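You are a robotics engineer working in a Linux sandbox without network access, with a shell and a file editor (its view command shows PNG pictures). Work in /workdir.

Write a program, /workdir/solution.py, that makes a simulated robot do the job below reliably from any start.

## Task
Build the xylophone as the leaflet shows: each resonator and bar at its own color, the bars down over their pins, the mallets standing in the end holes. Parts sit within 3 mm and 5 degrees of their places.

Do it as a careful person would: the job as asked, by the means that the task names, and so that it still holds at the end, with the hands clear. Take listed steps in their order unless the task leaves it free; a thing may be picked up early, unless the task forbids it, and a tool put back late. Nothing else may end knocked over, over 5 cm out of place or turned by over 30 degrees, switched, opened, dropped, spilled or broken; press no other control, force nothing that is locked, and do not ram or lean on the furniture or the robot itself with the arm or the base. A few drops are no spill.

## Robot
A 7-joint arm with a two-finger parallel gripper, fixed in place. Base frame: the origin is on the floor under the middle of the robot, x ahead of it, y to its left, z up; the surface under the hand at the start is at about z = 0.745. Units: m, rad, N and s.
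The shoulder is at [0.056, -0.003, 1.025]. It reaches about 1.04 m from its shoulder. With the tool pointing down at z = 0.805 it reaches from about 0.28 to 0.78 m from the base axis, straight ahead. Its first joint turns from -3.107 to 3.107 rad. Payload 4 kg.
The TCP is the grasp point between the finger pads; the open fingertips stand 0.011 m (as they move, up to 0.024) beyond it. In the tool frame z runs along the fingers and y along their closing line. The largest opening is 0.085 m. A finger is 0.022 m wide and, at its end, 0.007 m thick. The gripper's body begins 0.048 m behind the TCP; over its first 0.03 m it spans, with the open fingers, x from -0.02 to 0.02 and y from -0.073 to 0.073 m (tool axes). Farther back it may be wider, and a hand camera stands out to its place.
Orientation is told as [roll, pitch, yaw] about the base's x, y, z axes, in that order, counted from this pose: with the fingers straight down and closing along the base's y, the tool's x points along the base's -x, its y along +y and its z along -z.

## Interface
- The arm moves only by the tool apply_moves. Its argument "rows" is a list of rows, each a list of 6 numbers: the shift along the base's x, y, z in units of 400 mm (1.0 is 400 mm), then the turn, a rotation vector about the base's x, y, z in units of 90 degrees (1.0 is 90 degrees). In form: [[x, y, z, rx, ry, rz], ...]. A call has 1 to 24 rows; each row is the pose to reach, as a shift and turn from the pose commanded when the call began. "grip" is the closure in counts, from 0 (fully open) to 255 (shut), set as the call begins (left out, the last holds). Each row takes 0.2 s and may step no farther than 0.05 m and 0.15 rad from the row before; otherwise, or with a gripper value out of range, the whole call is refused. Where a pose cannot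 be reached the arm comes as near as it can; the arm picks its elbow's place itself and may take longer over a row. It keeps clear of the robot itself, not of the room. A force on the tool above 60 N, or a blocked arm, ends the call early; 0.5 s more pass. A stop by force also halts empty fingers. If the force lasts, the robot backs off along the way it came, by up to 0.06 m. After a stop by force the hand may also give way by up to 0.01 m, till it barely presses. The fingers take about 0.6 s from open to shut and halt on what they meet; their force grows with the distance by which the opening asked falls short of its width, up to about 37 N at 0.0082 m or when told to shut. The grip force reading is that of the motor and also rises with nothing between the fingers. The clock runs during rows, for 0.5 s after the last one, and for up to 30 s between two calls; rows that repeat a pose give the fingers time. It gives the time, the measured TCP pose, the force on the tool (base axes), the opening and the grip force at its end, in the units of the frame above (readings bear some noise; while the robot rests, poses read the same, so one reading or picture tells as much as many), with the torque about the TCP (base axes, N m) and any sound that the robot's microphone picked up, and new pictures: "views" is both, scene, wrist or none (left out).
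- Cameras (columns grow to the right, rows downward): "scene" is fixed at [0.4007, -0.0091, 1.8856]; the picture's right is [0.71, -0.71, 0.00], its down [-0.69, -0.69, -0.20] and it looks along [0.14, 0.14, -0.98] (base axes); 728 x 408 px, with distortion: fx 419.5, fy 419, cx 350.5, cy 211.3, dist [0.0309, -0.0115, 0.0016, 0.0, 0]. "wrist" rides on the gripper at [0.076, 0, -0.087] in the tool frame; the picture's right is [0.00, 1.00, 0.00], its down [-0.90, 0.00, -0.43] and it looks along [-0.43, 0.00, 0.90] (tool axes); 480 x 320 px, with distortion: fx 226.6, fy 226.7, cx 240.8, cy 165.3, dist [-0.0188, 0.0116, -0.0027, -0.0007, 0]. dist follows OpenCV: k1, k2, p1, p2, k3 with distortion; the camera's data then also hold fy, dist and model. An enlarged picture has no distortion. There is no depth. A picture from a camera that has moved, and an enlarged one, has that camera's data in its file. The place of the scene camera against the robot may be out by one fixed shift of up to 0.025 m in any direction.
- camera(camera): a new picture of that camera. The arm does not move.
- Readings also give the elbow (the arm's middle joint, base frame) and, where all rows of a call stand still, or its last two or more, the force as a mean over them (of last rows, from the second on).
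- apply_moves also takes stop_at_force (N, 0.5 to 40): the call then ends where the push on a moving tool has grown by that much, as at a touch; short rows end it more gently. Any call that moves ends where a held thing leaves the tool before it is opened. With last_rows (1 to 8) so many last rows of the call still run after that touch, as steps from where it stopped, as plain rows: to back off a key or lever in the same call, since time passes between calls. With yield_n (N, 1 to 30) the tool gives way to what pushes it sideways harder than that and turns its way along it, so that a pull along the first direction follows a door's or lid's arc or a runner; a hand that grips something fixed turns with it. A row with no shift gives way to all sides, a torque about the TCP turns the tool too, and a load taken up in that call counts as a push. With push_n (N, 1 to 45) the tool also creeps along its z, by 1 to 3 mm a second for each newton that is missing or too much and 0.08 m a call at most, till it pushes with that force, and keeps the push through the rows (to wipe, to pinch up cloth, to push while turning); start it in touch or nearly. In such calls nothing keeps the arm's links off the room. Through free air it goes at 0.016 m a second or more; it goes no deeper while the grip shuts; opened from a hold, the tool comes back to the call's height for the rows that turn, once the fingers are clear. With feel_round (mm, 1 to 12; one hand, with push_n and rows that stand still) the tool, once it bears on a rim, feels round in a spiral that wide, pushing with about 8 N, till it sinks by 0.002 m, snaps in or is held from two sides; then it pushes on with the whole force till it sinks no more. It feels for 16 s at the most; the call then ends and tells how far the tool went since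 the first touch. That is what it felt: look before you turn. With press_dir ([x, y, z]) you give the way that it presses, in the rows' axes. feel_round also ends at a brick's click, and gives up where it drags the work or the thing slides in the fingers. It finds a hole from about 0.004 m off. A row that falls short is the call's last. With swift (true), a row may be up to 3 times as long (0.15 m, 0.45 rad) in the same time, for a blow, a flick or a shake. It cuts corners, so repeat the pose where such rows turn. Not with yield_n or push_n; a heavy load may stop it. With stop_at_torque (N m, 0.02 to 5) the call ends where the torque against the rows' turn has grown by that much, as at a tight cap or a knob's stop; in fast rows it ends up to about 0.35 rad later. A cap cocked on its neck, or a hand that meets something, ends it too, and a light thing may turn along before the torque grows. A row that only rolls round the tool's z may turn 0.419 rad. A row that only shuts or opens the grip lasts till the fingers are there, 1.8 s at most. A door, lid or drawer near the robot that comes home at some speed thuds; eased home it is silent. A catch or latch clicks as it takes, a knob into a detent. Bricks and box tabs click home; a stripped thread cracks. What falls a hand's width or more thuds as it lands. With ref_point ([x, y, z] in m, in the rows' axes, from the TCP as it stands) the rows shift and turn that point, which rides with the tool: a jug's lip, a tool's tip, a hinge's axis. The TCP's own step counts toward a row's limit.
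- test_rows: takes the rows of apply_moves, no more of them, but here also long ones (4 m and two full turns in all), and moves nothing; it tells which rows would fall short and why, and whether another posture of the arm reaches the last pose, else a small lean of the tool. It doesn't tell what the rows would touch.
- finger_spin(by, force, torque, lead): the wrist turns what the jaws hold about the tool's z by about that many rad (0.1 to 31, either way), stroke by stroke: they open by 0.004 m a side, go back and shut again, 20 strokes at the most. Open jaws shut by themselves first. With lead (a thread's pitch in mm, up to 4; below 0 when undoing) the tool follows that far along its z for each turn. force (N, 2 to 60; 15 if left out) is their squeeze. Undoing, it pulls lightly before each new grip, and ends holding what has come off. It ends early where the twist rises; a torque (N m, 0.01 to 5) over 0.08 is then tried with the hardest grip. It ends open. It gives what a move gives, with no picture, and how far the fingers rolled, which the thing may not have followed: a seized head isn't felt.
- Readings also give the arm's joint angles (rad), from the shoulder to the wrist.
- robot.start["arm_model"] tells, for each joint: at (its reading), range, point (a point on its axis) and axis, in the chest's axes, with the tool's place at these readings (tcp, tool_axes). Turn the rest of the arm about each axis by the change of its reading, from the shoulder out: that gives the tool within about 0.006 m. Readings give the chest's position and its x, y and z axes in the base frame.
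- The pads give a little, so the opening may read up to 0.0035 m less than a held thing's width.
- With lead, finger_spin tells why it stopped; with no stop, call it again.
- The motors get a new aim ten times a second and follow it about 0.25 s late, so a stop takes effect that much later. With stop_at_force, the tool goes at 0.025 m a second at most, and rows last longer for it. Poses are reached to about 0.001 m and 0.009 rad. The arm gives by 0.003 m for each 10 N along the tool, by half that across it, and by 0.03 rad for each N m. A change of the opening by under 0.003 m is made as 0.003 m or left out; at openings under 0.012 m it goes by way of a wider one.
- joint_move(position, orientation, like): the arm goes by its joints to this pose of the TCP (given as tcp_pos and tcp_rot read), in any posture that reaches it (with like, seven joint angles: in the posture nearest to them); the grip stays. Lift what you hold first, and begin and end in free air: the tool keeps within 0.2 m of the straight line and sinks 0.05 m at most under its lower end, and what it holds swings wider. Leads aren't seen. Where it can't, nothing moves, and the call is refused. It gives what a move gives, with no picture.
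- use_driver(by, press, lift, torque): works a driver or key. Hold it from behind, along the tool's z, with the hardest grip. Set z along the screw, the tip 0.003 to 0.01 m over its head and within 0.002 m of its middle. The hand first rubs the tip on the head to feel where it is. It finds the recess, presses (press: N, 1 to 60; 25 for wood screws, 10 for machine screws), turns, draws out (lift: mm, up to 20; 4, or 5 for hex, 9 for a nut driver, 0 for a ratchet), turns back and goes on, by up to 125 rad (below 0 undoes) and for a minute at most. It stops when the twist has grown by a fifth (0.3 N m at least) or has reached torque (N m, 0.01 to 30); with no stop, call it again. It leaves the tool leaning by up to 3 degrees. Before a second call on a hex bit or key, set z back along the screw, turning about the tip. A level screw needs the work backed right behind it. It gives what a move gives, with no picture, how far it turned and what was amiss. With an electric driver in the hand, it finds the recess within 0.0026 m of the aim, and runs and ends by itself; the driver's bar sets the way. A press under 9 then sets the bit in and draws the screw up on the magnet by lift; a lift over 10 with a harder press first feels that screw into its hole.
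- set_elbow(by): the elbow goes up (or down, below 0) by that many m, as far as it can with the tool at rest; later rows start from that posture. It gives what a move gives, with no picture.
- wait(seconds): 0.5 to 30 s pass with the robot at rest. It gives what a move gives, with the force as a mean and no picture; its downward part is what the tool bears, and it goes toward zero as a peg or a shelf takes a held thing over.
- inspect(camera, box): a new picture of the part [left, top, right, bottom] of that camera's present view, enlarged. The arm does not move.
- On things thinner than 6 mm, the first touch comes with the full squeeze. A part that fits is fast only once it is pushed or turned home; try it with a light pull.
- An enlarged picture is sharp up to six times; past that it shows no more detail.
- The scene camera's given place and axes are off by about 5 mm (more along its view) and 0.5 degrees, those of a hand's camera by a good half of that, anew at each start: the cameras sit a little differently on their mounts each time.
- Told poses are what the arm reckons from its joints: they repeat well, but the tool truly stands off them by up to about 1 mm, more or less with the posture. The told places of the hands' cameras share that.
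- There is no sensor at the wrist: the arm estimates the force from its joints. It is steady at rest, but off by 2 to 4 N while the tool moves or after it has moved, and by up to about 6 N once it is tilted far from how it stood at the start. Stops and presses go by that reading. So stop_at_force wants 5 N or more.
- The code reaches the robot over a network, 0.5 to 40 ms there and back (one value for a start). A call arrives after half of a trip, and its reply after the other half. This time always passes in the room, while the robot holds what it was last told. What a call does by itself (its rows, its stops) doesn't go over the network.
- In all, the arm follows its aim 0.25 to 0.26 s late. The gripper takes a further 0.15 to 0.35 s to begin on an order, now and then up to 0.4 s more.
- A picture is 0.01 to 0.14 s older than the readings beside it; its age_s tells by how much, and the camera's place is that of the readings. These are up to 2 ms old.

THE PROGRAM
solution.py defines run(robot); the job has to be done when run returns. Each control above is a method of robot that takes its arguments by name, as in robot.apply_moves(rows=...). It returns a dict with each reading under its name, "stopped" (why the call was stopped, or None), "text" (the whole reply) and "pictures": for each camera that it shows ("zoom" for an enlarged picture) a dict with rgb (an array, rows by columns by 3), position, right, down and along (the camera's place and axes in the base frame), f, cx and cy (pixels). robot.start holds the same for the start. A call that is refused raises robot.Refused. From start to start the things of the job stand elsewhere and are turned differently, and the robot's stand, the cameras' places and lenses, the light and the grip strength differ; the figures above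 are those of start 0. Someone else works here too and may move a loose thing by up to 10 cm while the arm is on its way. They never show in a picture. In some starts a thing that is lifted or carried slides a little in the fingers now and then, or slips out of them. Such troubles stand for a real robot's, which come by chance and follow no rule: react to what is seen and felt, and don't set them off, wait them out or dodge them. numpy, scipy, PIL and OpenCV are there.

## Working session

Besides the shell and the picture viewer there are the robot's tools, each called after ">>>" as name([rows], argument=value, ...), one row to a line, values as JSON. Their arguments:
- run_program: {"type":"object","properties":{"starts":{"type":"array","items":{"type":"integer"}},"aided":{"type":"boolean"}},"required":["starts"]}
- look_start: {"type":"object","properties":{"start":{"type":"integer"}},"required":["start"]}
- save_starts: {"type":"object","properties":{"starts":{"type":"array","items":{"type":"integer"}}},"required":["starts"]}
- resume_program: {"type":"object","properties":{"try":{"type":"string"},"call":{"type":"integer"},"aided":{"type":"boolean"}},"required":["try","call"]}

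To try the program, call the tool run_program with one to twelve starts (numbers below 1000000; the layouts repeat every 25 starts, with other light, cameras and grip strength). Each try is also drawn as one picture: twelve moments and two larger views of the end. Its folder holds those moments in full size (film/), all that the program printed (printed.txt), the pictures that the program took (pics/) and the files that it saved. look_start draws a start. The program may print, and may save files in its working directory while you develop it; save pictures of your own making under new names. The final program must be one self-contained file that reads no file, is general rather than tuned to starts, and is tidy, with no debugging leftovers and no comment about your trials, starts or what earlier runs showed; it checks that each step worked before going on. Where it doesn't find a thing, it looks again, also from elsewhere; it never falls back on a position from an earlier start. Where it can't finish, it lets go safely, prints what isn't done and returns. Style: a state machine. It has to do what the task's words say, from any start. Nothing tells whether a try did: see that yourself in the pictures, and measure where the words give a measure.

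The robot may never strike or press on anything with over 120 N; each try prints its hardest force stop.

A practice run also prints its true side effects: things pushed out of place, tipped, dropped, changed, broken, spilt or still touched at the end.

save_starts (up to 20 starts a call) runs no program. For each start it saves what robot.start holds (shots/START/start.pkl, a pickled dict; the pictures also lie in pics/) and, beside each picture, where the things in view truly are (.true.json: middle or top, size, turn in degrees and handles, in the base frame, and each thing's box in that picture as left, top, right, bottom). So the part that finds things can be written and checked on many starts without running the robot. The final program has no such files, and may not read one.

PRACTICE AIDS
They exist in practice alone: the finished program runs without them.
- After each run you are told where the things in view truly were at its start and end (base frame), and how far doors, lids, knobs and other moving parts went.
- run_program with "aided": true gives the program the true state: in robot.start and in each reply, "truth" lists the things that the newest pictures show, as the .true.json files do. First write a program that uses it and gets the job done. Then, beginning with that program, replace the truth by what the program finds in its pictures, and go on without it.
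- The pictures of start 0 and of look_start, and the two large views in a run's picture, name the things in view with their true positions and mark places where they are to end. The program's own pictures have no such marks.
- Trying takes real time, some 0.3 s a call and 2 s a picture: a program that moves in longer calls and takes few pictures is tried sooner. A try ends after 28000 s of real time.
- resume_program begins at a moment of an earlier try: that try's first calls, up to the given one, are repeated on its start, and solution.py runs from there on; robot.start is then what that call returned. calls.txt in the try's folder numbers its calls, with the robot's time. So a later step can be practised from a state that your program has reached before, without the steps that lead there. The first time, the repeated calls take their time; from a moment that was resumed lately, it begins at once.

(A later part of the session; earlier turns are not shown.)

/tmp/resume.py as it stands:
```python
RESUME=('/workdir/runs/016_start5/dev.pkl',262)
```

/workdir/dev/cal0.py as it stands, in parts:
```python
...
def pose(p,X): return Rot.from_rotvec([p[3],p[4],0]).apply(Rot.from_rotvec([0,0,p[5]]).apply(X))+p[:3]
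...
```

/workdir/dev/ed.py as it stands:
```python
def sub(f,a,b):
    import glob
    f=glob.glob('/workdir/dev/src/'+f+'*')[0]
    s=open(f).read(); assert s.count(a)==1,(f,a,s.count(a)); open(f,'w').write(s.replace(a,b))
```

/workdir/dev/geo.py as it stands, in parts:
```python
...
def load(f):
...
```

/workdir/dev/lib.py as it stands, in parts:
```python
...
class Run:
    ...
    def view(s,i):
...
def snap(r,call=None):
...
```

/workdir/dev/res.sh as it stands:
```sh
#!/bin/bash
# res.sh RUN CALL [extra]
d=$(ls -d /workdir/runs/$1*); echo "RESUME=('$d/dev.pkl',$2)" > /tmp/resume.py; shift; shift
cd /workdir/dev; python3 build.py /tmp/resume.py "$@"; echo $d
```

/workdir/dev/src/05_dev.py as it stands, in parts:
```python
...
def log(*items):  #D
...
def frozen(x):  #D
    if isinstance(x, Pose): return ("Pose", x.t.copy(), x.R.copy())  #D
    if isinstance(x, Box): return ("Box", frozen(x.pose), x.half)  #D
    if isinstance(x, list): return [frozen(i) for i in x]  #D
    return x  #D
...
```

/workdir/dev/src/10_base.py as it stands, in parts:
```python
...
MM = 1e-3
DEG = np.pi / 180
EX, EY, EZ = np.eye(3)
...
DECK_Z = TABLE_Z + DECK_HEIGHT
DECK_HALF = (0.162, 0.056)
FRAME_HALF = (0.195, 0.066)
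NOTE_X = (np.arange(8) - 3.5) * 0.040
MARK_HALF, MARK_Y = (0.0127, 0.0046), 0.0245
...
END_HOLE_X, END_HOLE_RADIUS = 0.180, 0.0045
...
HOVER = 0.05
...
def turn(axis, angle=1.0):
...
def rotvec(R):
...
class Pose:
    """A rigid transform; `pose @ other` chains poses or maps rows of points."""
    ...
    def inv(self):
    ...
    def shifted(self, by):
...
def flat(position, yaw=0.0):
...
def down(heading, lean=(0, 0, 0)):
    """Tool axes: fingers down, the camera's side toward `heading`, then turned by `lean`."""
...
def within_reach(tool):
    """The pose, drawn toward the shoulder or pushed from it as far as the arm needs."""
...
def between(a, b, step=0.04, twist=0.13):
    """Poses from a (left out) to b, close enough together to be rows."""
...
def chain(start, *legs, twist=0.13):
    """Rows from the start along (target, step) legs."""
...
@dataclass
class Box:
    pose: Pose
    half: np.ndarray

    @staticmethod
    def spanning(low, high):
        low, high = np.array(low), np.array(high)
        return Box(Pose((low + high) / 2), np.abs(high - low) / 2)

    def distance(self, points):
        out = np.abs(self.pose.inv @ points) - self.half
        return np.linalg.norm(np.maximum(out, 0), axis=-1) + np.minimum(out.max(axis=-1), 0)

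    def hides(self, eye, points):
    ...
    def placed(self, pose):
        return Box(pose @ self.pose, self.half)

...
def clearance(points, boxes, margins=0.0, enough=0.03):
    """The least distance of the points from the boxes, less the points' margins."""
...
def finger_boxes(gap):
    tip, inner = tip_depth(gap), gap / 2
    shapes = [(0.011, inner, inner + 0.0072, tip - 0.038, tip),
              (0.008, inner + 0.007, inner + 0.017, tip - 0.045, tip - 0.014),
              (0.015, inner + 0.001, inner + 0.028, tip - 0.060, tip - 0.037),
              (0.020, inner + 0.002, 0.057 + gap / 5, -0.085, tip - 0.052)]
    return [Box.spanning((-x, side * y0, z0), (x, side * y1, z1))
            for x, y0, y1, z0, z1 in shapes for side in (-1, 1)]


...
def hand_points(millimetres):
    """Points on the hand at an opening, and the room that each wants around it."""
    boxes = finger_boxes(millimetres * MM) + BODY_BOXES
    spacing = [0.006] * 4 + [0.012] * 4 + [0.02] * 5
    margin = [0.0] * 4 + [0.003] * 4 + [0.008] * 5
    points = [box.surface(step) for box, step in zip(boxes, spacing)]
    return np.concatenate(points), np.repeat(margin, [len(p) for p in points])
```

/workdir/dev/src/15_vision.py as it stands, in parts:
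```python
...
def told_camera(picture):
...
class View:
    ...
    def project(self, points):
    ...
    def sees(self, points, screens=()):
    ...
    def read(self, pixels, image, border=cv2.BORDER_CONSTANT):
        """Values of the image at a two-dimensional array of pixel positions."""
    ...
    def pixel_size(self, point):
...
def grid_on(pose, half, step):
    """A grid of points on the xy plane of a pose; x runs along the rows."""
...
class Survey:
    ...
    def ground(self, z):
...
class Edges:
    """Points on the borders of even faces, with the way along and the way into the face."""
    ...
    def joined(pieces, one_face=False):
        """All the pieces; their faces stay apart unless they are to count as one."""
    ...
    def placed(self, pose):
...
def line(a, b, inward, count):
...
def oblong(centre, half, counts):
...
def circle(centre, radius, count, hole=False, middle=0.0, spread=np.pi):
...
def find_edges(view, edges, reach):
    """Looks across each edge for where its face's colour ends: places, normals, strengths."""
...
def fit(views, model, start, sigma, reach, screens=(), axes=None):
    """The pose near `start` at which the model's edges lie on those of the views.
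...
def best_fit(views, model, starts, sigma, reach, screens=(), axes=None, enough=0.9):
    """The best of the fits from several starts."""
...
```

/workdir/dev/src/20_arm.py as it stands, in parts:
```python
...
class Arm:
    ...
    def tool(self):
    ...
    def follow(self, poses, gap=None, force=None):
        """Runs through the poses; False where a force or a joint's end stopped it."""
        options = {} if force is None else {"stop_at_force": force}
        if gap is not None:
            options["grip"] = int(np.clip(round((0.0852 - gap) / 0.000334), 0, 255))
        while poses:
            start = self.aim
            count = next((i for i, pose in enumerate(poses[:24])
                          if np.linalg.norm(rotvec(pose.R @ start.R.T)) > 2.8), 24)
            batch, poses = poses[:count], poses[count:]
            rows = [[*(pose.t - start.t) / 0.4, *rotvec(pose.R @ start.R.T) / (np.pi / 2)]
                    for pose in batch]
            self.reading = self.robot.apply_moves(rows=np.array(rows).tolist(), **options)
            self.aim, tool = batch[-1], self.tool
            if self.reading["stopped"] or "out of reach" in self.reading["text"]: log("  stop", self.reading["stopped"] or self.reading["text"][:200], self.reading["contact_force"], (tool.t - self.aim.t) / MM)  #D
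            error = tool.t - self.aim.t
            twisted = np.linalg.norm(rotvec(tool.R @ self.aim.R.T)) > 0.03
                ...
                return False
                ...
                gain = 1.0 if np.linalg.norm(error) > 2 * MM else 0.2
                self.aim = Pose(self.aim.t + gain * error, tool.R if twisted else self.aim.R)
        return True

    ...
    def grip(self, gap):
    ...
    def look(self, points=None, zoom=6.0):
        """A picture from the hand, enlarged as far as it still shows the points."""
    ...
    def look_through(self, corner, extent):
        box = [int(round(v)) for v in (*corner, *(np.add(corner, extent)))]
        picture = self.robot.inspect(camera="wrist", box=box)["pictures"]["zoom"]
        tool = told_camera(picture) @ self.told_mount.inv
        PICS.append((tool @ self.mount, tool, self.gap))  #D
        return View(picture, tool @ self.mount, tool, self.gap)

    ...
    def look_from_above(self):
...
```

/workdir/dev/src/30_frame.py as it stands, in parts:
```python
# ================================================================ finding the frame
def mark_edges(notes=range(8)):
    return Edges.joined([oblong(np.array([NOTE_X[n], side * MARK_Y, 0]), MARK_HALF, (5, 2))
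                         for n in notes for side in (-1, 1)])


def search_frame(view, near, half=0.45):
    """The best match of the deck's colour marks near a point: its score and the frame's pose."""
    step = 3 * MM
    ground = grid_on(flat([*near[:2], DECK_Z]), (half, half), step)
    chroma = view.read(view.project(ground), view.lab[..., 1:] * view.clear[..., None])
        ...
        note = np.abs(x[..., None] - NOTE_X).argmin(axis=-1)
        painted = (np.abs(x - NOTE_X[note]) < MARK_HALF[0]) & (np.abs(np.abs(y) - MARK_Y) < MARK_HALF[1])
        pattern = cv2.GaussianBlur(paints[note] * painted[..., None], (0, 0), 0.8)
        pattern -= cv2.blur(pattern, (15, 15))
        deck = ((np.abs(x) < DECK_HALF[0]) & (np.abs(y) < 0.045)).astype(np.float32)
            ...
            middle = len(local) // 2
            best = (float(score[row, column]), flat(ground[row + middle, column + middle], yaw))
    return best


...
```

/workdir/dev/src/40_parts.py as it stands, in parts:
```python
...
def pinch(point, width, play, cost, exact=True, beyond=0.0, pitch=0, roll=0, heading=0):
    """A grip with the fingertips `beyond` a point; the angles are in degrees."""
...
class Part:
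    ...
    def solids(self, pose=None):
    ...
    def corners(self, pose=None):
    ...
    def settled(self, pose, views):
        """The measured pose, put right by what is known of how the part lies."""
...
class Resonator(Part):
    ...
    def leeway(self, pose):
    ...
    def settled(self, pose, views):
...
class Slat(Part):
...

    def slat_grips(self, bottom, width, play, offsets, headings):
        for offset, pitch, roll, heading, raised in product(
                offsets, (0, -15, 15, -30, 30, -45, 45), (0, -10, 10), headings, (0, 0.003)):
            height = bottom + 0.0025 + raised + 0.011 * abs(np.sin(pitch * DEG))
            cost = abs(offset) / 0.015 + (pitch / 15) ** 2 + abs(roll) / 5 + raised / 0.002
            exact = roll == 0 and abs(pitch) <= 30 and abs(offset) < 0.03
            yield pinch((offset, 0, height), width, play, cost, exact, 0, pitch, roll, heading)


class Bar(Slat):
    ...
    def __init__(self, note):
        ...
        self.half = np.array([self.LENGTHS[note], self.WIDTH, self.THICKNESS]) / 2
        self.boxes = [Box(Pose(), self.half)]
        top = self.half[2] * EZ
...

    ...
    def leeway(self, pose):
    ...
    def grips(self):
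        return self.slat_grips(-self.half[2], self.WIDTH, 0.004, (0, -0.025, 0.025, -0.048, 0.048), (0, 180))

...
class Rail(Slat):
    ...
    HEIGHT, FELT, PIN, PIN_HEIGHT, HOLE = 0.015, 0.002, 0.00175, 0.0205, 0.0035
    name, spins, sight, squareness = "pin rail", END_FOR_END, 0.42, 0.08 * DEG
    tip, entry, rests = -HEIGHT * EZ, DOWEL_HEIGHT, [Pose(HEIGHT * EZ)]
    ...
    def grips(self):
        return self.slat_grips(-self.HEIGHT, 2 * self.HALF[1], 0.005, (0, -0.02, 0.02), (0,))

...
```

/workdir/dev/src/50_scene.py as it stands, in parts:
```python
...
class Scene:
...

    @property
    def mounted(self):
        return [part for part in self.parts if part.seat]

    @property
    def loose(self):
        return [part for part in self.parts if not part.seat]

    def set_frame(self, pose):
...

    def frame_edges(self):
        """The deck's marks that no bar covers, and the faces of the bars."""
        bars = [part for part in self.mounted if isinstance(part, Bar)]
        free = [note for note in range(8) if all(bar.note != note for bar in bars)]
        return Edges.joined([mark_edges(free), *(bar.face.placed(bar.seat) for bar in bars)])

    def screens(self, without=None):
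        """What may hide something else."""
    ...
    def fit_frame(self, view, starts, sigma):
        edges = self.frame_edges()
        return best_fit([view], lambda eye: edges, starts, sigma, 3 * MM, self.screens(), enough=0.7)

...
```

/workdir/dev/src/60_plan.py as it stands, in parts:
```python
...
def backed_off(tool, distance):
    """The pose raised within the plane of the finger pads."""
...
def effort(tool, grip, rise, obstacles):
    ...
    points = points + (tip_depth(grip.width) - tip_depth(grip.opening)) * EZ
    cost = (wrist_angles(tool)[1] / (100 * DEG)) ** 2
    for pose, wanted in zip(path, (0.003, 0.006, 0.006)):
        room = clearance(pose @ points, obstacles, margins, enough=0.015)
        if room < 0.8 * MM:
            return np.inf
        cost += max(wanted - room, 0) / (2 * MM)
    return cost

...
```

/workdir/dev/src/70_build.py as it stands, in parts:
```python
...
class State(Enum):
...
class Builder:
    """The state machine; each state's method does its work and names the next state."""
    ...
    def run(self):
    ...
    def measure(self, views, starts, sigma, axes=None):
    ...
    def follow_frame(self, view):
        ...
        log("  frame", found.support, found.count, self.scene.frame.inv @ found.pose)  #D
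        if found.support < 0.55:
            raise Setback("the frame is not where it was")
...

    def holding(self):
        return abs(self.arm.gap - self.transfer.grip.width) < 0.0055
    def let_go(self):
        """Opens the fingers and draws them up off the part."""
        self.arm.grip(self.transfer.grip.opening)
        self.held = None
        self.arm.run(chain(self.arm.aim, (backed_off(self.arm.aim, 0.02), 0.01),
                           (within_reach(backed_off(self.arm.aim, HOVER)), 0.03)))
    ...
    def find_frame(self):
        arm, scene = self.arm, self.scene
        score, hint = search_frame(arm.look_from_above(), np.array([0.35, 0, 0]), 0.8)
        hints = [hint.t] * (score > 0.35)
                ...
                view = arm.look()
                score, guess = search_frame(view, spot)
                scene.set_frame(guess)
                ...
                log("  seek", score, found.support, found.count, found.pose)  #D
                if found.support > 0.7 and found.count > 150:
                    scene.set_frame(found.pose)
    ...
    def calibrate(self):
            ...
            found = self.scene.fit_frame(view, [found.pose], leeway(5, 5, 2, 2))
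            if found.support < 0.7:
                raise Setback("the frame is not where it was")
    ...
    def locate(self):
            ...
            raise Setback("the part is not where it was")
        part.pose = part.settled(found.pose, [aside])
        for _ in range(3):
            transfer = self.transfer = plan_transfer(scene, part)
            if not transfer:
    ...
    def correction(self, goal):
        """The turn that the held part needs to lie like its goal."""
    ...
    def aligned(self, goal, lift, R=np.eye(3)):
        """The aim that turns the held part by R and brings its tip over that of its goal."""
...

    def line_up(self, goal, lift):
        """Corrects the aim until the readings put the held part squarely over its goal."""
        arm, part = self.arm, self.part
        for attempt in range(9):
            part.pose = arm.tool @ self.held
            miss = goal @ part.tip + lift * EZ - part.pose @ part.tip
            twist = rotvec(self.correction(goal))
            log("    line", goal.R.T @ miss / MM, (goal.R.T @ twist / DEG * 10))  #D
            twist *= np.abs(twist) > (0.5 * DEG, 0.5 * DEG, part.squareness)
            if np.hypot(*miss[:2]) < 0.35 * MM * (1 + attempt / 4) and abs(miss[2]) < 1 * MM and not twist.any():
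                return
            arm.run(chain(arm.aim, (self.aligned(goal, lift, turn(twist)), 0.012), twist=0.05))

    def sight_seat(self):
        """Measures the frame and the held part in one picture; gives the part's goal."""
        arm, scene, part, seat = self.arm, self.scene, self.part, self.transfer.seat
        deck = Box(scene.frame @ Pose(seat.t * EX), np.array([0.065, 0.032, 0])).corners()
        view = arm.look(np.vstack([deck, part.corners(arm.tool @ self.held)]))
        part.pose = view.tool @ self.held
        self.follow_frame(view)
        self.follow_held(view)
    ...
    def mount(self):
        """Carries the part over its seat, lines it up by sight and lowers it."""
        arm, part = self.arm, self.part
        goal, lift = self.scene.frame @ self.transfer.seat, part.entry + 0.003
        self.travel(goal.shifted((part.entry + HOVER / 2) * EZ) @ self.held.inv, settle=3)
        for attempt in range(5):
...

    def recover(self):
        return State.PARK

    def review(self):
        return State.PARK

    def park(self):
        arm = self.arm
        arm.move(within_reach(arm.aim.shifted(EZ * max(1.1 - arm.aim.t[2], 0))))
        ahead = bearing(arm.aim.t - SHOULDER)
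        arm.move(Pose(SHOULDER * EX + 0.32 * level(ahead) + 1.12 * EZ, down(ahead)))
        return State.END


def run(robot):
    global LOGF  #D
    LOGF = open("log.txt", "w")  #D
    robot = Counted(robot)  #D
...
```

View /workdir/pics/a.png

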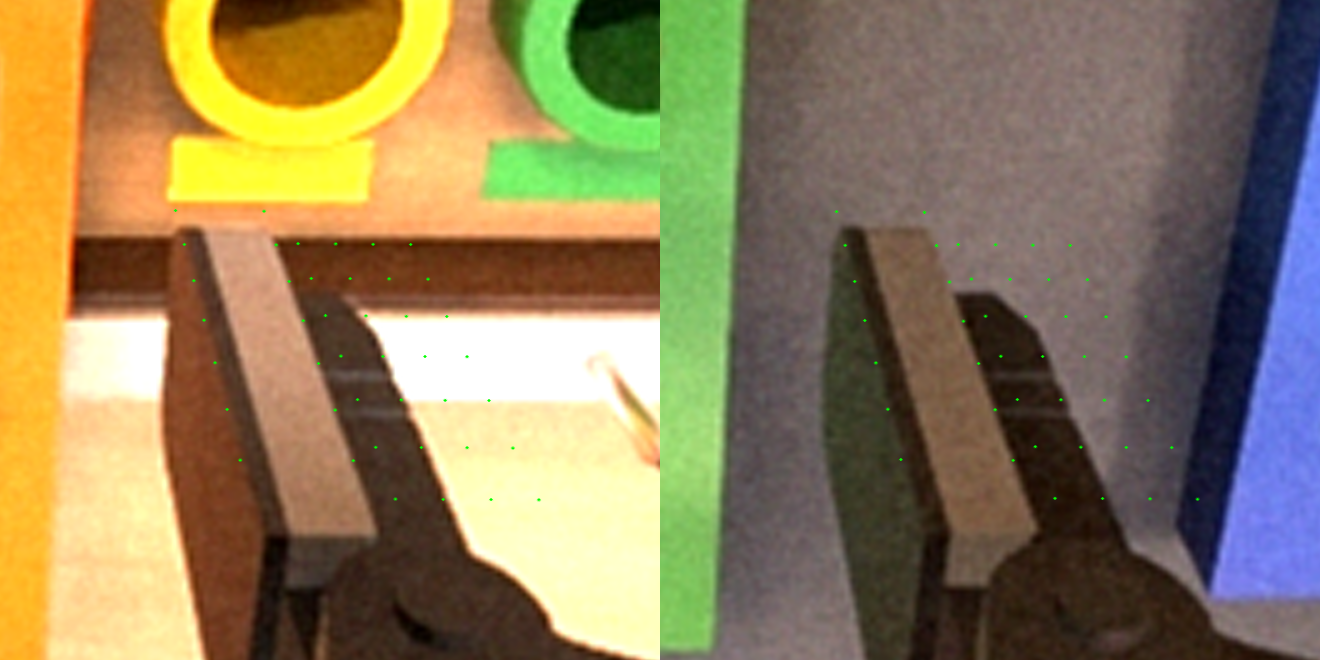

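```bash
cd /workdir/dev; python3 - <<'E'
from ed import sub
sub('10','''              (0.008, inner + 0.007, inner + 0.017, tip - 0.045, tip - 0.014),
''','''              (0.008, inner + 0.007, inner + 0.0112, tip - 0.045, tip - 0.0065),
              (0.008, inner + 0.011, inner + 0.0135, tip - 0.045, tip - 0.0095),
''')
sub('10','''    spacing = [0.006] * 4 + [0.012] * 4 + [0.02] * 5
    margin = [0.0] * 4 + [0.003] * 4 + [0.008] * 5''','''    spacing = [0.006] * 6 + [0.012] * 4 + [0.02] * 5
    margin = [0.0] * 6 + [0.003] * 4 + [0.008] * 5''')
sub('10','''class Box:
    pose: Pose
    half: np.ndarray
''','''class Box:
    """A `light` box slides aside when the sloping back of a finger meets it."""
    pose: Pose
    half: np.ndarray
    light: bool = False
''')
sub('10','return Box(pose @ self.pose, self.half)','return Box(pose @ self.pose, self.half, self.light)')
sub('40','self.boxes = [Box(Pose(), self.half)]','self.boxes = [Box(Pose(), self.half, light=True)]')
sub('40','''    def slat_grips(self, bottom, width, play, offsets, headings):
        for offset, pitch, roll, heading, raised in product(
                offsets, (0, -15, 15, -30, 30, -45, 45), (0, -10, 10), headings, (0, 0.003)):
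            height = bottom + 0.0025 + raised + 0.011 * abs(np.sin(pitch * DEG))
            cost = abs(offset) / 0.015 + (pitch / 15) ** 2 + abs(roll) / 5 + raised / 0.002
            exact = roll == 0 and abs(pitch) <= 30 and abs(offset) < 0.03
            yield pinch((offset, 0, height), width, play, cost, exact, 0, pitch, roll, heading)''','''    def slat_grips(self, width, places, headings):
        """Each place is an offset along the part, its cost and whether it allows an exact grip."""
        for (offset, cost, exact), pitch, roll, heading, (raised, play) in product(
                places, (0, -15, 15, -30, 30, -45, 45), (0, -10, 10), headings, ((0, 0.003), (0.002, 0.002))):
            height = self.tip[2] + 0.002 + raised + 0.011 * abs(np.sin(pitch * DEG))
            cost += (pitch / 15) ** 2 + abs(roll) / 5 + raised / 0.002
            yield pinch((offset, 0, height), width, play, cost, exact and roll == 0 and abs(pitch) <= 30,
                        0, pitch, roll, heading)''')
sub('40','''        return self.slat_grips(-self.half[2], self.WIDTH, 0.004, (0, -0.025, 0.025, -0.048, 0.048), (0, 180))''','''        places = [(offset, abs(offset) / 0.015, abs(offset) < 0.03) for offset in (0, -0.025, 0.025, -0.048, 0.048)]
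        return self.slat_grips(self.WIDTH, places, (0, 180))''')
sub('40','''        return self.slat_grips(-self.HEIGHT, 2 * self.HALF[1], 0.005, (0, -0.02, 0.02), (0,))''','''        """Gripped toward one end, that end stays in the camera's view."""
        return self.slat_grips(2 * self.HALF[1], ((0.076, 0, True), (0, 3, False)), (0,))''')
sub('60','''        room = clearance(pose @ points, obstacles, margins, enough=0.015)
        if room < 0.8 * MM:
            return np.inf
''','''        room = clearance(pose @ points, obstacles, margins, enough=0.015)
        if room < 0.8 * MM and (room < -3 * MM or clearance(pose @ points[pads], obstacles) < 1 * MM or clearance(
                pose @ points, [box for box in obstacles if not box.light], margins) < 0.8 * MM):
            return np.inf
''')
sub('60','''    cost = (wrist_angles''','''    pads = np.abs(points[:, 1]) < grip.opening / 2 + 0.0075
    cost = (wrist_angles''')
sub('20','''                self.aim = Pose(self.aim.t + gain * error, tool.R if twisted else self.aim.R)
''','''                twist = rotvec(tool.R @ self.aim.R.T) * (1.0 if twisted else 0.1)
                self.aim = Pose(self.aim.t + gain * error, turn(twist) @ self.aim.R)
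''')
s=open('src/70_build.py').read()
a=s.index('    def line_up('); b=s.index('    def sight_seat(')
s=s[:a]+'''    def line_up(self, goal, lift):
        """Corrects the aim until the readings put the held part squarely over its goal.

        The arm ignores very small steps, so each correction comes by way of a detour.
        """
        arm, part = self.arm, self.part
        for attempt in range(6):
            part.pose = arm.tool @ self.held
            miss = goal @ part.tip + lift * EZ - part.pose @ part.tip
            twist = rotvec(self.correction(goal))
            log("    line", goal.R.T @ miss / MM, (goal.R.T @ twist / DEG * 10))  #D
            slack = 1 + attempt / 5
            square = np.all(np.abs(twist) < slack * np.array([0.5 * DEG, 0.5 * DEG, part.squareness]))
            if square and np.hypot(*miss[:2]) < slack * 0.5 * MM and abs(miss[2]) < 1.5 * MM:
                return
            target = self.aligned(goal, lift, turn(twist * (not square)))
            detour = Pose(target.t + 0.004 * EZ, turn(EZ, 2 * DEG * (not square)) @ target.R)
            arm.run([*between(arm.aim, detour, 0.012, 0.05), target])

'''+s[b:]
s=s.replace("part.entry + 0.003\n","part.entry + 0.004\n")
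s=s.replace('''        self.arm.grip(self.transfer.grip.opening)
        self.held = None
''','''        off_centre = np.clip((self.held @ self.transfer.grip.pose.t)[1], -1 * MM, 1 * MM)
        self.arm.mount = self.arm.mount.shifted(-off_centre / 2 * EY)
        self.arm.grip(self.transfer.grip.opening)
        self.held = None
''')
s=s.replace('''        part.pose = part.settled(found.pose, [aside])
        for _ in range(3):''','''        part.pose = part.settled(found.pose, [aside])
        self.follow_neighbours(aside)
        for _ in range(3):''')
s=s.replace('''    def holding(self):''','''    def follow_neighbours(self, view):
        """Measures the loose parts around the part in work, as far as the view shows them."""
        for other in self.scene.loose:
            if other is not self.part and other.pose and clearance(other.corners(), self.part.solids(), enough=0.06) < 0.06:
                found = fit([view], other.edges, other.pose, other.leeway(other.pose) / 2, 3 * MM, self.scene.screens(other))
                if found.count > 40 and found.support < 0.6: log("  neighbour", other.name, found.support, found.count)  #D
                if found.count > 40 and found.support > 0.6:
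                    other.pose = other.settled(found.pose, [])

    def holding(self):''')
s=s.replace('''    def recover(self):
        return State.PARK
''','''    def recover(self):
        """Gets the hand free, with the part set down where it is still held, and looks anew."""
        arm, part = self.arm, self.part
        if self.setbacks > 12:
            return State.PARK
        if part:
            part.setbacks += 1
        arm.look()  #D
        arm.look_from_above()  #D
        if self.held and self.holding():
            return State.PARK
        self.held = None
        if arm.gap < 0.08:
            arm.grip(min(arm.gap + 0.004, 0.085))
        arm.run(chain(arm.aim, (within_reach(backed_off(arm.aim, HOVER)), 0.015)))
        return State.FIND_FRAME
''')
open('src/70_build.py','w').write(s)
sub('40','0.42, 0.08 * DEG','0.42, 0.12 * DEG')
sub('05','("Box", frozen(x.pose), x.half)','("Box", frozen(x.pose), x.half)')
E
./res.sh 016 262
```

```text
1745 lines
/workdir/runs/016_start5
```

>>> resume_program(try="016_start5", call=262)

```text
start 5: the program ran to its end; ended at 530 s after 64 calls; force stops 0; side effects: none; picture: runs/018_start5/film.png
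truly, at the start (base frame, m): xylophone frame middle [0.564, -0.003, 0.793], turned -85.0 degrees; red resonator middle [0.486, -0.313, 0.795], turned -90.0 degrees; red xylophone bar middle [0.495, 0.332, 0.761], turned 1.0 degrees; orange resonator middle [0.428, -0.257, 0.791], turned -90.0 degrees; orange xylophone bar middle [0.621, 0.326, 0.761], turned 1.0 degrees; yellow resonator middle [0.544, -0.313, 0.787], turned -90.0 degrees; yellow xylophone bar middle [0.36, 0.337, 0.761], turned -175.0 degrees; green resonator middle [0.37, -0.257, 0.785], turned -90.0 degrees; green xylophone bar middle [0.579, 0.333, 0.761], turned 1.0 degrees; teal resonator middle [0.428, -0.313, 0.781], turned -90.0 degrees; teal xylophone bar middle [0.453, 0.323, 0.761], turned 1.0 degrees; blue resonator middle [0.544, -0.257, 0.778], turned -90.0 degrees; blue xylophone bar middle [0.663, 0.335, 0.761], turned 1.0 degrees; purple resonator middle [0.37, -0.313, 0.776], turned -90.0 degrees; purple xylophone bar middle [0.537, 0.325, 0.761], turned 1.0 degrees; pink resonator middle [0.486, -0.257, 0.774], turned -90.0 degrees
truly, at the end (base frame, m): xylophone frame middle [0.564, -0.003, 0.793], turned -85.0 degrees; red resonator middle [0.553, 0.137, 0.801], turned -41.0 degrees; red xylophone bar middle [0.551, 0.138, 0.853], turned -85.0 degrees; orange resonator middle [0.556, 0.098, 0.805], turned 5.0 degrees; orange xylophone bar middle [0.554, 0.099, 0.853], turned -85.0 degrees; yellow resonator middle [0.559, 0.058, 0.809], turned 6.0 degrees; yellow xylophone bar middle [0.557, 0.059, 0.853], turned -85.0 degrees; green resonator middle [0.562, 0.017, 0.811], turned -84.0 degrees; green xylophone bar middle [0.561, 0.019, 0.853], turned -85.0 degrees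; teal resonator middle [0.567, -0.023, 0.815], turned -84.0 degrees; teal xylophone bar middle [0.565, -0.02, 0.853], turned -85.0 degrees; blue xylophone bar middle [0.568, -0.061, 0.853], turned -85.0 degrees; purple resonator middle [0.572, -0.103, 0.82], turned -99.0 degrees; purple xylophone bar middle [0.536, 0.324, 0.761], turned 1.0 degrees; pink resonator middle [0.576, -0.141, 0.821], turned 5.0 degrees; pink xylophone bar middle [0.411, 0.33, 0.761], turned 1.0 degrees
Not mounted: blue bar, purple bar, pink bar, mallet, mallet
```

```bash
cd /workdir/dev; grep -v -e search -e CHOOSE -e PICK -e CHECK -e MOUNT -e frame ../runs/018_start5/log.txt | cut -c1-100 | head -110
```

```text
428 #262 LOCATE green bar
  aside 0.92 88 <-0.2 1.0 -0.6 y-0.4 t2.6>
  plan 4.52 <0.0 0.0 21.1 y0.0 t180.0> seat tool <575.8 334.7 831.6 y90.9 t180.0> 90.95
  above 0.88 0.86 74 <0.1 0.3 0.8 y0.0 t0.5> <575.5 334.8 761.3 y91.0 t0.5>
  gripped 26.00 19.60 [0.1, -0.3, -0.3] [-0.9, -0.6, 1.9]
  held 0.83 64 [0.6, 0.7, 0.4] [0.2, -0.2, 0.3]
  held 0.84 71 [-0.5, 0.0, 0.1] [0.1, 0.1, -0.0]
    line [-1.0, 1.3, 0.8] [0.4, -0.1, 3.9]
    line [0.1, -0.7, 0.0] [0.4, -0.1, 3.9]
    line [-0.1, 0.3, -0.0] [0.4, -0.1, 3.9]
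  lowered [-0.0, -0.4, -0.2] [-0.7, -0.1, 3.9] [0.3, -1.5, 2.5] 26.00
  check 0.90 64 <-1.3 -0.3 -0.4 y-0.3 t0.1>
455 #279 LOCATE teal bar
  aside 0.88 88 <0.0 1.8 -0.4 y0.1 t0.5>
  plan 3.80 <0.0 0.0 21.1 y0.0 t180.0> seat tool <448.8 323.6 832.1 y91.4 t180.0> 91.45
  above 0.88 0.88 74 <0.2 0.2 0.7 y0.1 t0.2> <448.6 323.8 761.7 y91.5 t0.2>
  gripped 26.00 23.20 [0.4, 0.2, 2.2] [0.0, -0.7, 6.9]
  held 0.81 64 [0.5, 0.2, 0.4] [0.1, 0.0, -0.2]
  held 0.86 70 [-0.2, 0.0, 0.0] [0.1, 0.0, -0.0]
    line [-0.7, 1.3, 0.2] [-3.9, 1.4, 0.7]
    line [-0.1, 0.4, -0.4] [-3.9, 1.4, 0.7]
  lowered [0.4, -0.2, -0.2] [-3.3, 0.3, 1.2] [0.3, -0.3, 3.6] 26.00
  check 0.91 69 <-0.7 1.0 0.2 y-0.1 t0.2>
480 #295 LOCATE blue bar
  aside 0.91 88 <0.2 1.2 0.9 y0.2 t0.5>
  plan 2.79 <0.0 0.0 21.1 y0.0 t180.0> seat tool <661.8 336.7 831.8 y91.7 t180.0> 91.73
  above 0.87 0.86 74 <-0.0 0.1 0.5 y-0.1 t0.3> <661.7 336.7 761.3 y91.7 t0.3>
  gripped 26.00 19.30 [-0.3, 0.3, 0.4] [0.5, 0.1, 0.6]
  held 0.83 70 [0.3, 0.1, 0.4] [0.2, -0.3, 0.1]
  held 0.83 70 [0.0, 0.0, -0.0] [-0.1, 0.3, -0.0]
    line [-0.3, 0.6, 0.2] [-2.4, 4.9, 0.2]
    line [-0.3, -0.1, 0.0] [-2.4, 4.9, 0.2]
  lowered [0.4, 0.0, -0.1] [-0.7, 3.2, 0.8] [0.0, -0.2, 1.8] 26.00
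505 #311 RECOVER blue bar
509 #315 FIND_FRAME blue bar
  seek 0.41 0.20 317 <496.7 104.2 829.9 y5.7 t0.0>
  seek 0.35 0.18 214 <497.7 93.3 828.4 y6.2 t0.0>
  seek 0.29 0.08 174 <345.3 -437.2 828.8 y92.9 t0.0>
  seek 0.33 0.29 58 <656.9 81.0 828.7 y-175.6 t0.0>
526 #324 PARK blue bar
```

```bash
cd /workdir/dev; grep -e frame ../runs/018_start5/log.txt | head -12; python3 - <<'E'
from lib import *
for run,call,idx in (('015',162,range(5)),('013',34,range(2,7))):
  R=Run(run); F=snap('014' if run=='015' else run,call).frame
  for i in idx:
    v=R.view(i); F2=fit([v],lambda e:mark_edges(),F,leeway(2,.5,0,.3),2*MM).pose; s=''
    for side in (-1,1):
      for n,e in (('in',line((side*.162,-.03,0),(side*.162,.03,0),side*EX,10)),('out',line((side*.195,-.05,0),(side*.195,.05,0),-side*EX,10)),('f',line((side*.17,-.056,0),(side*.192,-.056,0),EY,6)),('b',line((side*.17,.056,0),(side*.192,.056,0),-EY,6)),('hole',circle(side*.18*EX,.0045,12,hole=True))):
        e=e.placed(F2); e=e[v.sees(e.points)]
        if len(e.points)>3:
            at,nn,st=find_edges(v,e,max(2e-3/v.pixel_size(e.points[0]),2)); out=((at-v.project(e.points))*nn).sum(1)*(v.camera.inv@e.points)[:,2]/v.f*1e3
            if (st>.5).any(): s+=' %s%+d:%.1f(%.1f)'%(n,side,np.median(out[st>.5]),np.std(out[st>.5]))
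    print(run,i,s)
E
cat > x.py <<'E'
def _let_go(self):
    arm,part=self.arm,self.part; goal=self.scene.frame@self.transfer.seat
    def see(tag):
        v=arm.look(part.corners(goal)); f=self.measure([v],[goal],leeway(2,2,1,1)); log('   ',tag,f.support,goal.inv@f.pose,goal.inv@arm.tool.t/MM,arm.gap/MM,arm.reading['grip_force'],arm.reading['contact_force'])
    see('low')
    if part.note==3:
        arm.grip(.0225); see('less')
    arm.grip(self.transfer.grip.opening); see('open'); self.held=None
    arm.run(chain(arm.aim,(backed_off(arm.aim,.02),.01))); see('up')
    arm.run(chain(arm.aim,(backed_off(arm.aim,.03),.01)))
    if part.note==4: raise SystemExit
Builder.let_go=_let_go
E
./res.sh 016 262 x.py
```

```text
  frame 0.77 203 <-0.0 -0.2 0.2 y0.1 t0.0>
  frame 0.76 159 <0.1 0.0 -0.0 y0.1 t0.0>
  frame 0.85 157 <-1.2 0.4 1.0 y0.0 t0.0>
  frame 0.88 180 <-0.1 -0.1 -0.2 y-0.0 t0.0>
  frame 0.89 151 <-0.1 -0.1 -0.1 y-0.0 t0.0>
  frame 0.74 149 <-0.1 0.1 0.2 y-0.0 t0.0>
  frame 0.73 135 <0.0 -0.1 -0.3 y0.1 t0.0>
  frame 0.68 123 <0.0 0.3 -0.2 y-0.0 t0.0>
  frame 0.53 132 <-2.9 -0.3 -0.1 y0.0 t0.0>
SETBACK blue bar the frame is not where it was
015 0  f+1:0.2(0.2)
015 1  f+1:0.1(0.0)
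015 2  f-1:-0.2(0.2)
015 3  f-1:-0.0(0.1)
015 4  in-1:0.6(0.0) out-1:-0.7(0.0) b-1:0.0(0.0) hole-1:-0.4(0.2)
013 2  in-1:-0.5(0.1)
013 3  in+1:0.3(0.1) b+1:-0.2(0.0) hole+1:0.5(0.4)
013 4  in-1:-0.0(0.1) f-1:-0.5(0.2) hole-1:0.1(0.1) in+1:-0.3(0.0) f+1:-0.1(0.1) hole+1:0.4(0.2)
013 5  in-1:0.3(0.1) b-1:0.5(0.4) hole-1:0.6(0.5)
013 6  in+1:-0.6(0.1)
1758 lines
/workdir/runs/016_start5
```

>>> resume_program(try="016_start5", call=262)

```text
start 5: the program ran to its end; ended at 498 s after 46 calls; force stops 0; side effects: none; picture: runs/019_start5/film.png
truly, at the start (base frame, m): xylophone frame middle [0.564, -0.003, 0.793], turned -85.0 degrees; red resonator middle [0.486, -0.313, 0.795], turned -90.0 degrees; red xylophone bar middle [0.495, 0.332, 0.761], turned 1.0 degrees; orange resonator middle [0.428, -0.257, 0.791], turned -90.0 degrees; orange xylophone bar middle [0.621, 0.326, 0.761], turned 1.0 degrees; yellow resonator middle [0.544, -0.313, 0.787], turned -90.0 degrees; yellow xylophone bar middle [0.36, 0.337, 0.761], turned -175.0 degrees; green resonator middle [0.37, -0.257, 0.785], turned -90.0 degrees; green xylophone bar middle [0.579, 0.333, 0.761], turned 1.0 degrees; teal resonator middle [0.428, -0.313, 0.781], turned -90.0 degrees; teal xylophone bar middle [0.453, 0.323, 0.761], turned 1.0 degrees; blue resonator middle [0.544, -0.257, 0.778], turned -90.0 degrees; blue xylophone bar middle [0.663, 0.335, 0.761], turned 1.0 degrees; purple resonator middle [0.37, -0.313, 0.776], turned -90.0 degrees; purple xylophone bar middle [0.537, 0.325, 0.761], turned 1.0 degrees; pink resonator middle [0.486, -0.257, 0.774], turned -90.0 degrees
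truly, at the end (base frame, m): xylophone frame middle [0.564, -0.003, 0.793], turned -85.0 degrees; red resonator middle [0.553, 0.137, 0.801], turned -41.0 degrees; red xylophone bar middle [0.551, 0.138, 0.853], turned -85.0 degrees; orange resonator middle [0.556, 0.098, 0.805], turned 5.0 degrees; orange xylophone bar middle [0.554, 0.099, 0.853], turned -85.0 degrees; yellow resonator middle [0.559, 0.058, 0.809], turned 6.0 degrees; yellow xylophone bar middle [0.558, 0.059, 0.853], turned -85.0 degrees; green resonator middle [0.562, 0.017, 0.811], turned -84.0 degrees; green xylophone bar middle [0.561, 0.018, 0.853], turned -85.0 degrees; teal resonator middle [0.567, -0.023, 0.815], turned -84.0 degrees; teal xylophone bar middle [0.451, 0.323, 0.761], turned 1.0 degrees; blue resonator middle [0.57, -0.063, 0.818], turned 168.0 degrees; blue xylophone bar middle [0.664, 0.335, 0.761], turned 2.0 degrees; purple resonator middle [0.572, -0.103, 0.82], turned -99.0 degrees; purple xylophone bar middle [0.536, 0.324, 0.761], turned 1.0 degrees; pink resonator middle [0.576, -0.141, 0.821], turned 5.0 degrees
Not mounted: teal bar, blue bar, purple bar, pink bar, mallet, mallet
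```

```bash
cd /workdir/dev; grep -e "^    [lou]" -e lowered -e gripped -e check ../runs/019_start5/log.txt | grep -v line
```

```text
  gripped 26.00 24.10 [0.4, -0.4, -0.1] [-0.6, -0.3, 1.6]
  lowered [-0.2, 0.2, -0.1] [-2.2, -0.6, 0.3] [0.8, -1.2, 4.1] 26.00
    low 0.86 <-1.1 1.0 -0.0 y0.0 t0.1> [-0.5, 0.9, 21.3] 26.00 23.20 [0.8, -1.2, 4.1]
    less 0.86 <-1.2 1.0 -0.0 y0.0 t0.0> [-0.6, 1.0, 21.3] 26.00 23.10 [0.3, -1.3, 4.3]
    open 0.89 <-1.1 1.0 0.3 y0.0 t0.0> [-0.4, 1.0, 20.3] 30.00 0.20 [0.2, -1.2, 2.0]
    up 0.91 <-1.4 1.1 0.0 y0.0 t0.1> [-0.5, 1.0, 41.2] 30.00 0.00 [0.2, 0.7, 0.2]
  check 0.87 70 <-1.5 0.1 -0.6 y0.0 t0.1>
```

```bash
cd /workdir/dev; python3 - <<'E'
from lib import *
for r in ('014','016'):
  R=Run(r); S=pickle.load(open(R.dir+'/dev.pkl','rb'))['snaps']
  for k,d in S.items():
    if k=='start': continue
    rd=d['reading']; T=Pose(rd['tcp_pos'],Rotation.from_euler('xyz',rd['tcp_rot']).as_matrix()@down(np.pi))
    best=min((Pose(*p[1]) for p in R.pics),key=lambda p:np.linalg.norm(p.t-T.t)); D=T.inv@best
    if np.linalg.norm(D.t)<.005: print(r,k,D.t*1e3,rotvec(D.R)/DEG)
E
```

```text
014 66 [-0.41 -1.25 -0.39] [-0.01 -0.17 -0.03]
014 82 [-0.79 -1.18 -0.13] [-0.01 -0.07 -0.01]
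014 98 [-1.5  -0.58 -0.4 ] [-0.08 -0.03  0.03]
014 114 [-1.43 -0.58 -0.69] [-0.02 -0.09 -0.02]
014 130 [-1.26 -0.03 -0.4 ] [-0.12 -0.03 -0.03]
014 146 [-1.4   0.   -0.43] [-0.1  -0.05 -0.1 ]
014 162 [-0.59 -1.16 -0.37] [ 0.03 -0.12 -0.06]
016 186 [-1.11 -0.07 -0.32] [-0.09  0.03 -0.08]
016 210 [-1.08  0.08 -0.4 ] [-0.04 -0.03  0.02]
016 227 [-0.98 -1.   -0.65] [-0.04 -0.07  0.02]
016 243 [-0.97 -1.02 -0.5 ] [-0.04 -0.06 -0.04]
016 262 [-1.09 -1.08 -0.08] [-0.1  -0.06 -0.01]
```

```bash
cd /workdir/dev; python3 - <<'E'
from ed import sub
sub('20','''        picture = self.robot.inspect(camera="wrist", box=box)["pictures"]["zoom"]
        tool = told_camera(picture) @ self.told_mount.inv
''','''        self.reading = self.robot.inspect(camera="wrist", box=box)
        picture = self.reading["pictures"]["zoom"]
        tool = Pose(self.tool.t, told_camera(picture).R @ self.told_mount.R.T)
''')
sub('70','''        off_centre = np.clip((self.held @ self.transfer.grip.pose.t)[1], -1 * MM, 1 * MM)
        self.arm.mount = self.arm.mount.shifted(-off_centre / 2 * EY)
''','')
sub('10','''tip - 0.045, tip - 0.0065)''','''tip - 0.045, tip - 0.0045)''')
sub('10','''tip - 0.045, tip - 0.0095)''','''tip - 0.045, tip - 0.007)''')
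sub('40','((0, 0.003), (0.002, 0.002))','((0, 0.003), (0, 0.002), (0.0045, 0.002))')
sub('40','cost += (pitch / 15) ** 2 + abs(roll) / 5 + raised / 0.002','cost += (pitch / 15) ** 2 + abs(roll) / 5 + raised / 0.003 + (0.003 - play) / 0.002')
sub('30','''def mark_edges(notes=range(8)):
    return Edges.joined([oblong(np.array([NOTE_X[n], side * MARK_Y, 0]), MARK_HALF, (5, 2))
                         for n in notes for side in (-1, 1)])


def search_frame(view, near, half=0.45):
    """The best match of the deck's colour marks near a point: its score and the frame's pose."""
''','''def deck_edges(notes):
    """The colour marks of the notes, and the dark blocks at the ends of the deck."""
    marks = [oblong(np.array([NOTE_X[n], side * MARK_Y, 0]), MARK_HALF, (5, 2)) for n in notes for side in (-1, 1)]
    middle, half = (FRAME_HALF[0] + DECK_HALF[0]) / 2, ((FRAME_HALF[0] - DECK_HALF[0]) / 2, DECK_HALF[1])
    blocks = [Edges.joined([oblong(side * middle * EX, half, (4, 12)),
                            circle(side * END_HOLE_X * EX, END_HOLE_RADIUS, 8, hole=True)], one_face=True)
              for side in (-1, 1)]
    return Edges.joined(marks + blocks)


def search_frame(view, near, half, covered):
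    """The best match of the deck's colours near a point: its score and the frame's pose.

    The `covered` notes show a bar in place of their marks.
    """
''')
sub('30','''        painted = (np.abs(x - NOTE_X[note]) < MARK_HALF[0]) & (np.abs(np.abs(y) - MARK_Y) < MARK_HALF[1])
''','''        painted = (np.abs(x - NOTE_X[note]) < MARK_HALF[0]) & (
            (np.abs(np.abs(y) - MARK_Y) < MARK_HALF[1]) | np.isin(note, covered))
''')
sub('30','''    ground = grid_on(flat([*near[:2], DECK_Z]), (half, half), step)''','''    ground = grid_on(flat([*near[:2], DECK_Z + 0.028 * len(covered) / 8]), (half, half), step)''')
sub('30','flat(ground[row + middle, column + middle], yaw))','flat([*ground[row + middle, column + middle, :2], DECK_Z], yaw))')
sub('50','''    def frame_edges(self):
        """The deck's marks that no bar covers, and the faces of the bars."""
        bars = [part for part in self.mounted if isinstance(part, Bar)]
        free = [note for note in range(8) if all(bar.note != note for bar in bars)]
        return Edges.joined([mark_edges(free), *(bar.face.placed(bar.seat) for bar in bars)])
''','''    @property
    def covered(self):
        return [part.note for part in self.mounted if isinstance(part, Bar)]

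    def frame_edges(self):
        felts = [part.felt.placed(part.seat) for part in self.mounted if isinstance(part, Rail)]
        return Edges.joined([deck_edges(note for note in range(8) if note not in self.covered), *felts])
''')
sub('50','''        edges = self.frame_edges()
        return best_fit([view], lambda eye: edges, starts, sigma, 3 * MM, self.screens(), enough=0.7)''','''        edges = self.frame_edges()
        return best_fit([view], lambda eye: edges, starts, sigma, 3 * MM, self.screens(), enough=0.7)''')
sub('70','np.array([0.35, 0, 0]), 0.8)','np.array([0.35, 0, 0]), 0.8, scene.covered)')
sub('70','search_frame(view, spot)','search_frame(view, spot, 0.45, scene.covered)')
sub('70','found.support > 0.7 and found.count > 150','found.support > 0.6 and found.count > 80')
sub('70','''            if found.support < 0.7:''','''            if found.support < 0.6:''')
s=open('src/70_build.py').read().replace('np.array([0.065, 0.032, 0])','np.array([0.075, 0.05, 0])').replace("found.support < 0.55","found.support < 0.5")
open('src/70_build.py','w').write(s)
E
python3 build.py
```

```text
1753 lines
```

>>> run_program(starts=[5])

```text
start 5: the program crashed; ended at 13 s after 5 calls; force stops 0; side effects: none; picture: runs/020_start5/film.png
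truly, at the start (base frame, m): xylophone frame middle [0.564, -0.003, 0.793], turned -85.0 degrees; red resonator middle [0.486, -0.313, 0.795], turned -90.0 degrees; red xylophone bar middle [0.495, 0.332, 0.761], turned 1.0 degrees; orange resonator middle [0.428, -0.257, 0.791], turned -90.0 degrees; orange xylophone bar middle [0.621, 0.326, 0.761], turned 1.0 degrees; yellow resonator middle [0.544, -0.313, 0.787], turned -90.0 degrees; yellow xylophone bar middle [0.36, 0.337, 0.761], turned -175.0 degrees; green resonator middle [0.37, -0.257, 0.785], turned -90.0 degrees; green xylophone bar middle [0.579, 0.333, 0.761], turned 1.0 degrees; teal resonator middle [0.428, -0.313, 0.781], turned -90.0 degrees; teal xylophone bar middle [0.453, 0.323, 0.761], turned 1.0 degrees; blue resonator middle [0.544, -0.257, 0.778], turned -90.0 degrees; blue xylophone bar middle [0.663, 0.335, 0.761], turned 1.0 degrees; purple resonator middle [0.37, -0.313, 0.776], turned -90.0 degrees; purple xylophone bar middle [0.537, 0.325, 0.761], turned 1.0 degrees; pink resonator middle [0.486, -0.257, 0.774], turned -90.0 degrees
truly, at the end (base frame, m): xylophone frame middle [0.564, -0.003, 0.793], turned -85.0 degrees; red resonator middle [0.486, -0.313, 0.795], turned -90.0 degrees; red xylophone bar middle [0.495, 0.332, 0.761], turned 1.0 degrees; orange resonator middle [0.428, -0.257, 0.791], turned -90.0 degrees; orange xylophone bar middle [0.621, 0.326, 0.761], turned 1.0 degrees; yellow resonator middle [0.544, -0.313, 0.787], turned -90.0 degrees; yellow xylophone bar middle [0.36, 0.337, 0.761], turned -175.0 degrees; green resonator middle [0.37, -0.257, 0.785], turned -90.0 degrees; green xylophone bar middle [0.579, 0.333, 0.761], turned 1.0 degrees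; teal resonator middle [0.428, -0.313, 0.781], turned -90.0 degrees; teal xylophone bar middle [0.453, 0.323, 0.761], turned 1.0 degrees; blue resonator middle [0.544, -0.257, 0.778], turned -90.0 degrees; blue xylophone bar middle [0.663, 0.335, 0.761], turned 1.0 degrees; purple resonator middle [0.37, -0.313, 0.776], turned -90.0 degrees; purple xylophone bar middle [0.537, 0.325, 0.761], turned 1.0 degrees; pink resonator middle [0.486, -0.257, 0.774], turned -90.0 degrees
Traceback (most recent call last):
  File "solution.py", line 1747, in run
    builder.run()  #DD
    ~~~~~~~~~~~^^
  File "solution.py", line 1414, in run
    state = getattr(self, state.name.lower())()
  File "solution.py", line 1496, in find_frame
    view = arm.look()
  File "solution.py", line 759, in look
    return self.look_through(np.clip((low + high - extent) / 2, 0, size - extent), extent)
           ~~~~~~~~~~~~~~~~~^^^^^^^^^^^^^^^^^^^^^^^^^^^^^^^^^^^^^^^^^^^^^^^^^^^^^^^^^^^^^^
  File "solution.py", line 765, in look_through
    tool = Pose(self.tool.t, told_camera(picture).R @ self.told_mount.R.T)
                ^^^^^^^^^
  File "solution.py", line 687, in tool
    turned = Rotation.from_euler("xyz", self.reading["tcp_rot"]).as_matrix()
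                                        ~~~~~~~~~~~~^^^^^^^^^^^
KeyError: 'tcp_rot'
```

```bash
cd /workdir/dev; cat > s.py <<'E'
# one line a part
import sys,glob,re
for r in sys.argv[1:]:
    d=glob.glob(f'/workdir/runs/{r}*')[0]; print('==',d[14:]); cur=''
    for l in open(d+'/log.txt'):
        w=l.split()
        if not w: continue
        if len(w)>2 and w[2]=='LOCATE': print(cur); cur=' '.join([w[1],w[3][:4],w[-1][:3]])
        elif w[0] in('aside','above'): cur+=' '+w[1][1:]
        elif w[0]=='plan': cur+=' p'+w[1][:-1]+('' if 'seat' in l else 'T')
        elif w[0]=='gripped': cur+=' g'+w[1][:-1]
        elif w[0]=='frame': cur+=' f'+w[1][1:]
        elif w[0]=='held': cur+=' h'+w[1][1:]+(re.sub(' ','',''.join(w[3:])) if max(abs(float(x)) for x in re.findall(r'-?[\d.]+',' '.join(w[3:])))>1.2 else '')
        elif w[0]=='line': cur+='|'
        elif w[0]=='lowered': cur+=' L'+''.join(w[1:4])
        elif w[0]=='check': cur+=' c'+w[1][1:]+' '+' '.join(w[3:])
        elif w[0] in('SETBACK','calibrated','seek','path','neighbour') or len(w)>2 and w[2] in('SURVEY','PARK','REVIEW'): cur+='\n   '+l.strip()[:110]
        elif w[0]=='stop': cur+=' STOP'
    print(cur)
E
python3 s.py 020
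```

```text
== 020_start5
```

```bash
cd /workdir/dev; python3 - <<'E'
from ed import sub
sub('20','''        self.reading = self.robot.inspect(camera="wrist", box=box)
        picture = self.reading["pictures"]["zoom"]
''','''        picture = self.robot.inspect(camera="wrist", box=box)["pictures"]["zoom"]
''')
E
python3 build.py
```

```text
1752 lines
```

>>> run_program(starts=[5])

```text
start 5: the program ran to its end; ended at 341 s after 204 calls; force stops 0; side effects: xylo rail is still touched; picture: runs/021_start5/film.png
truly, at the start (base frame, m): xylophone frame middle [0.564, -0.003, 0.793], turned -85.0 degrees; red resonator middle [0.486, -0.313, 0.795], turned -90.0 degrees; red xylophone bar middle [0.495, 0.332, 0.761], turned 1.0 degrees; orange resonator middle [0.428, -0.257, 0.791], turned -90.0 degrees; orange xylophone bar middle [0.621, 0.326, 0.761], turned 1.0 degrees; yellow resonator middle [0.544, -0.313, 0.787], turned -90.0 degrees; yellow xylophone bar middle [0.36, 0.337, 0.761], turned -175.0 degrees; green resonator middle [0.37, -0.257, 0.785], turned -90.0 degrees; green xylophone bar middle [0.579, 0.333, 0.761], turned 1.0 degrees; teal resonator middle [0.428, -0.313, 0.781], turned -90.0 degrees; teal xylophone bar middle [0.453, 0.323, 0.761], turned 1.0 degrees; blue resonator middle [0.544, -0.257, 0.778], turned -90.0 degrees; blue xylophone bar middle [0.663, 0.335, 0.761], turned 1.0 degrees; purple resonator middle [0.37, -0.313, 0.776], turned -90.0 degrees; purple xylophone bar middle [0.537, 0.325, 0.761], turned 1.0 degrees; pink resonator middle [0.486, -0.257, 0.774], turned -90.0 degrees
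truly, at the end (base frame, m): xylophone frame middle [0.563, -0.003, 0.793], turned -85.0 degrees; red resonator middle [0.552, 0.137, 0.801], turned -41.0 degrees; red xylophone bar middle [0.495, 0.332, 0.761], turned 1.0 degrees; orange resonator middle [0.555, 0.097, 0.805], turned 4.0 degrees; orange xylophone bar middle [0.621, 0.326, 0.761], turned 1.0 degrees; yellow xylophone bar middle [0.36, 0.337, 0.761], turned -175.0 degrees; green resonator middle [0.562, 0.017, 0.811], turned 7.0 degrees; green xylophone bar middle [0.579, 0.333, 0.761], turned 1.0 degrees; teal xylophone bar middle [0.453, 0.323, 0.761], turned 1.0 degrees; blue xylophone bar middle [0.663, 0.335, 0.761], turned 1.0 degrees; purple resonator middle [0.572, -0.104, 0.82], turned -99.0 degrees; purple xylophone bar middle [0.537, 0.325, 0.761], turned 1.0 degrees; pink resonator middle [0.575, -0.142, 0.821], turned 4.0 degrees; pink xylophone bar middle [0.411, 0.33, 0.761], turned 1.0 degrees; pin rail middle [0.303, -0.039, 1.122], turned -10.0 degrees; xylophone mallet middle [0.627, -0.257, 0.851], turned -90.0 degrees
Not mounted: pin rail, pin rail, red bar, orange bar, yellow bar, green bar, teal bar, blue bar, purple bar, pink bar, mallet, mallet
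```

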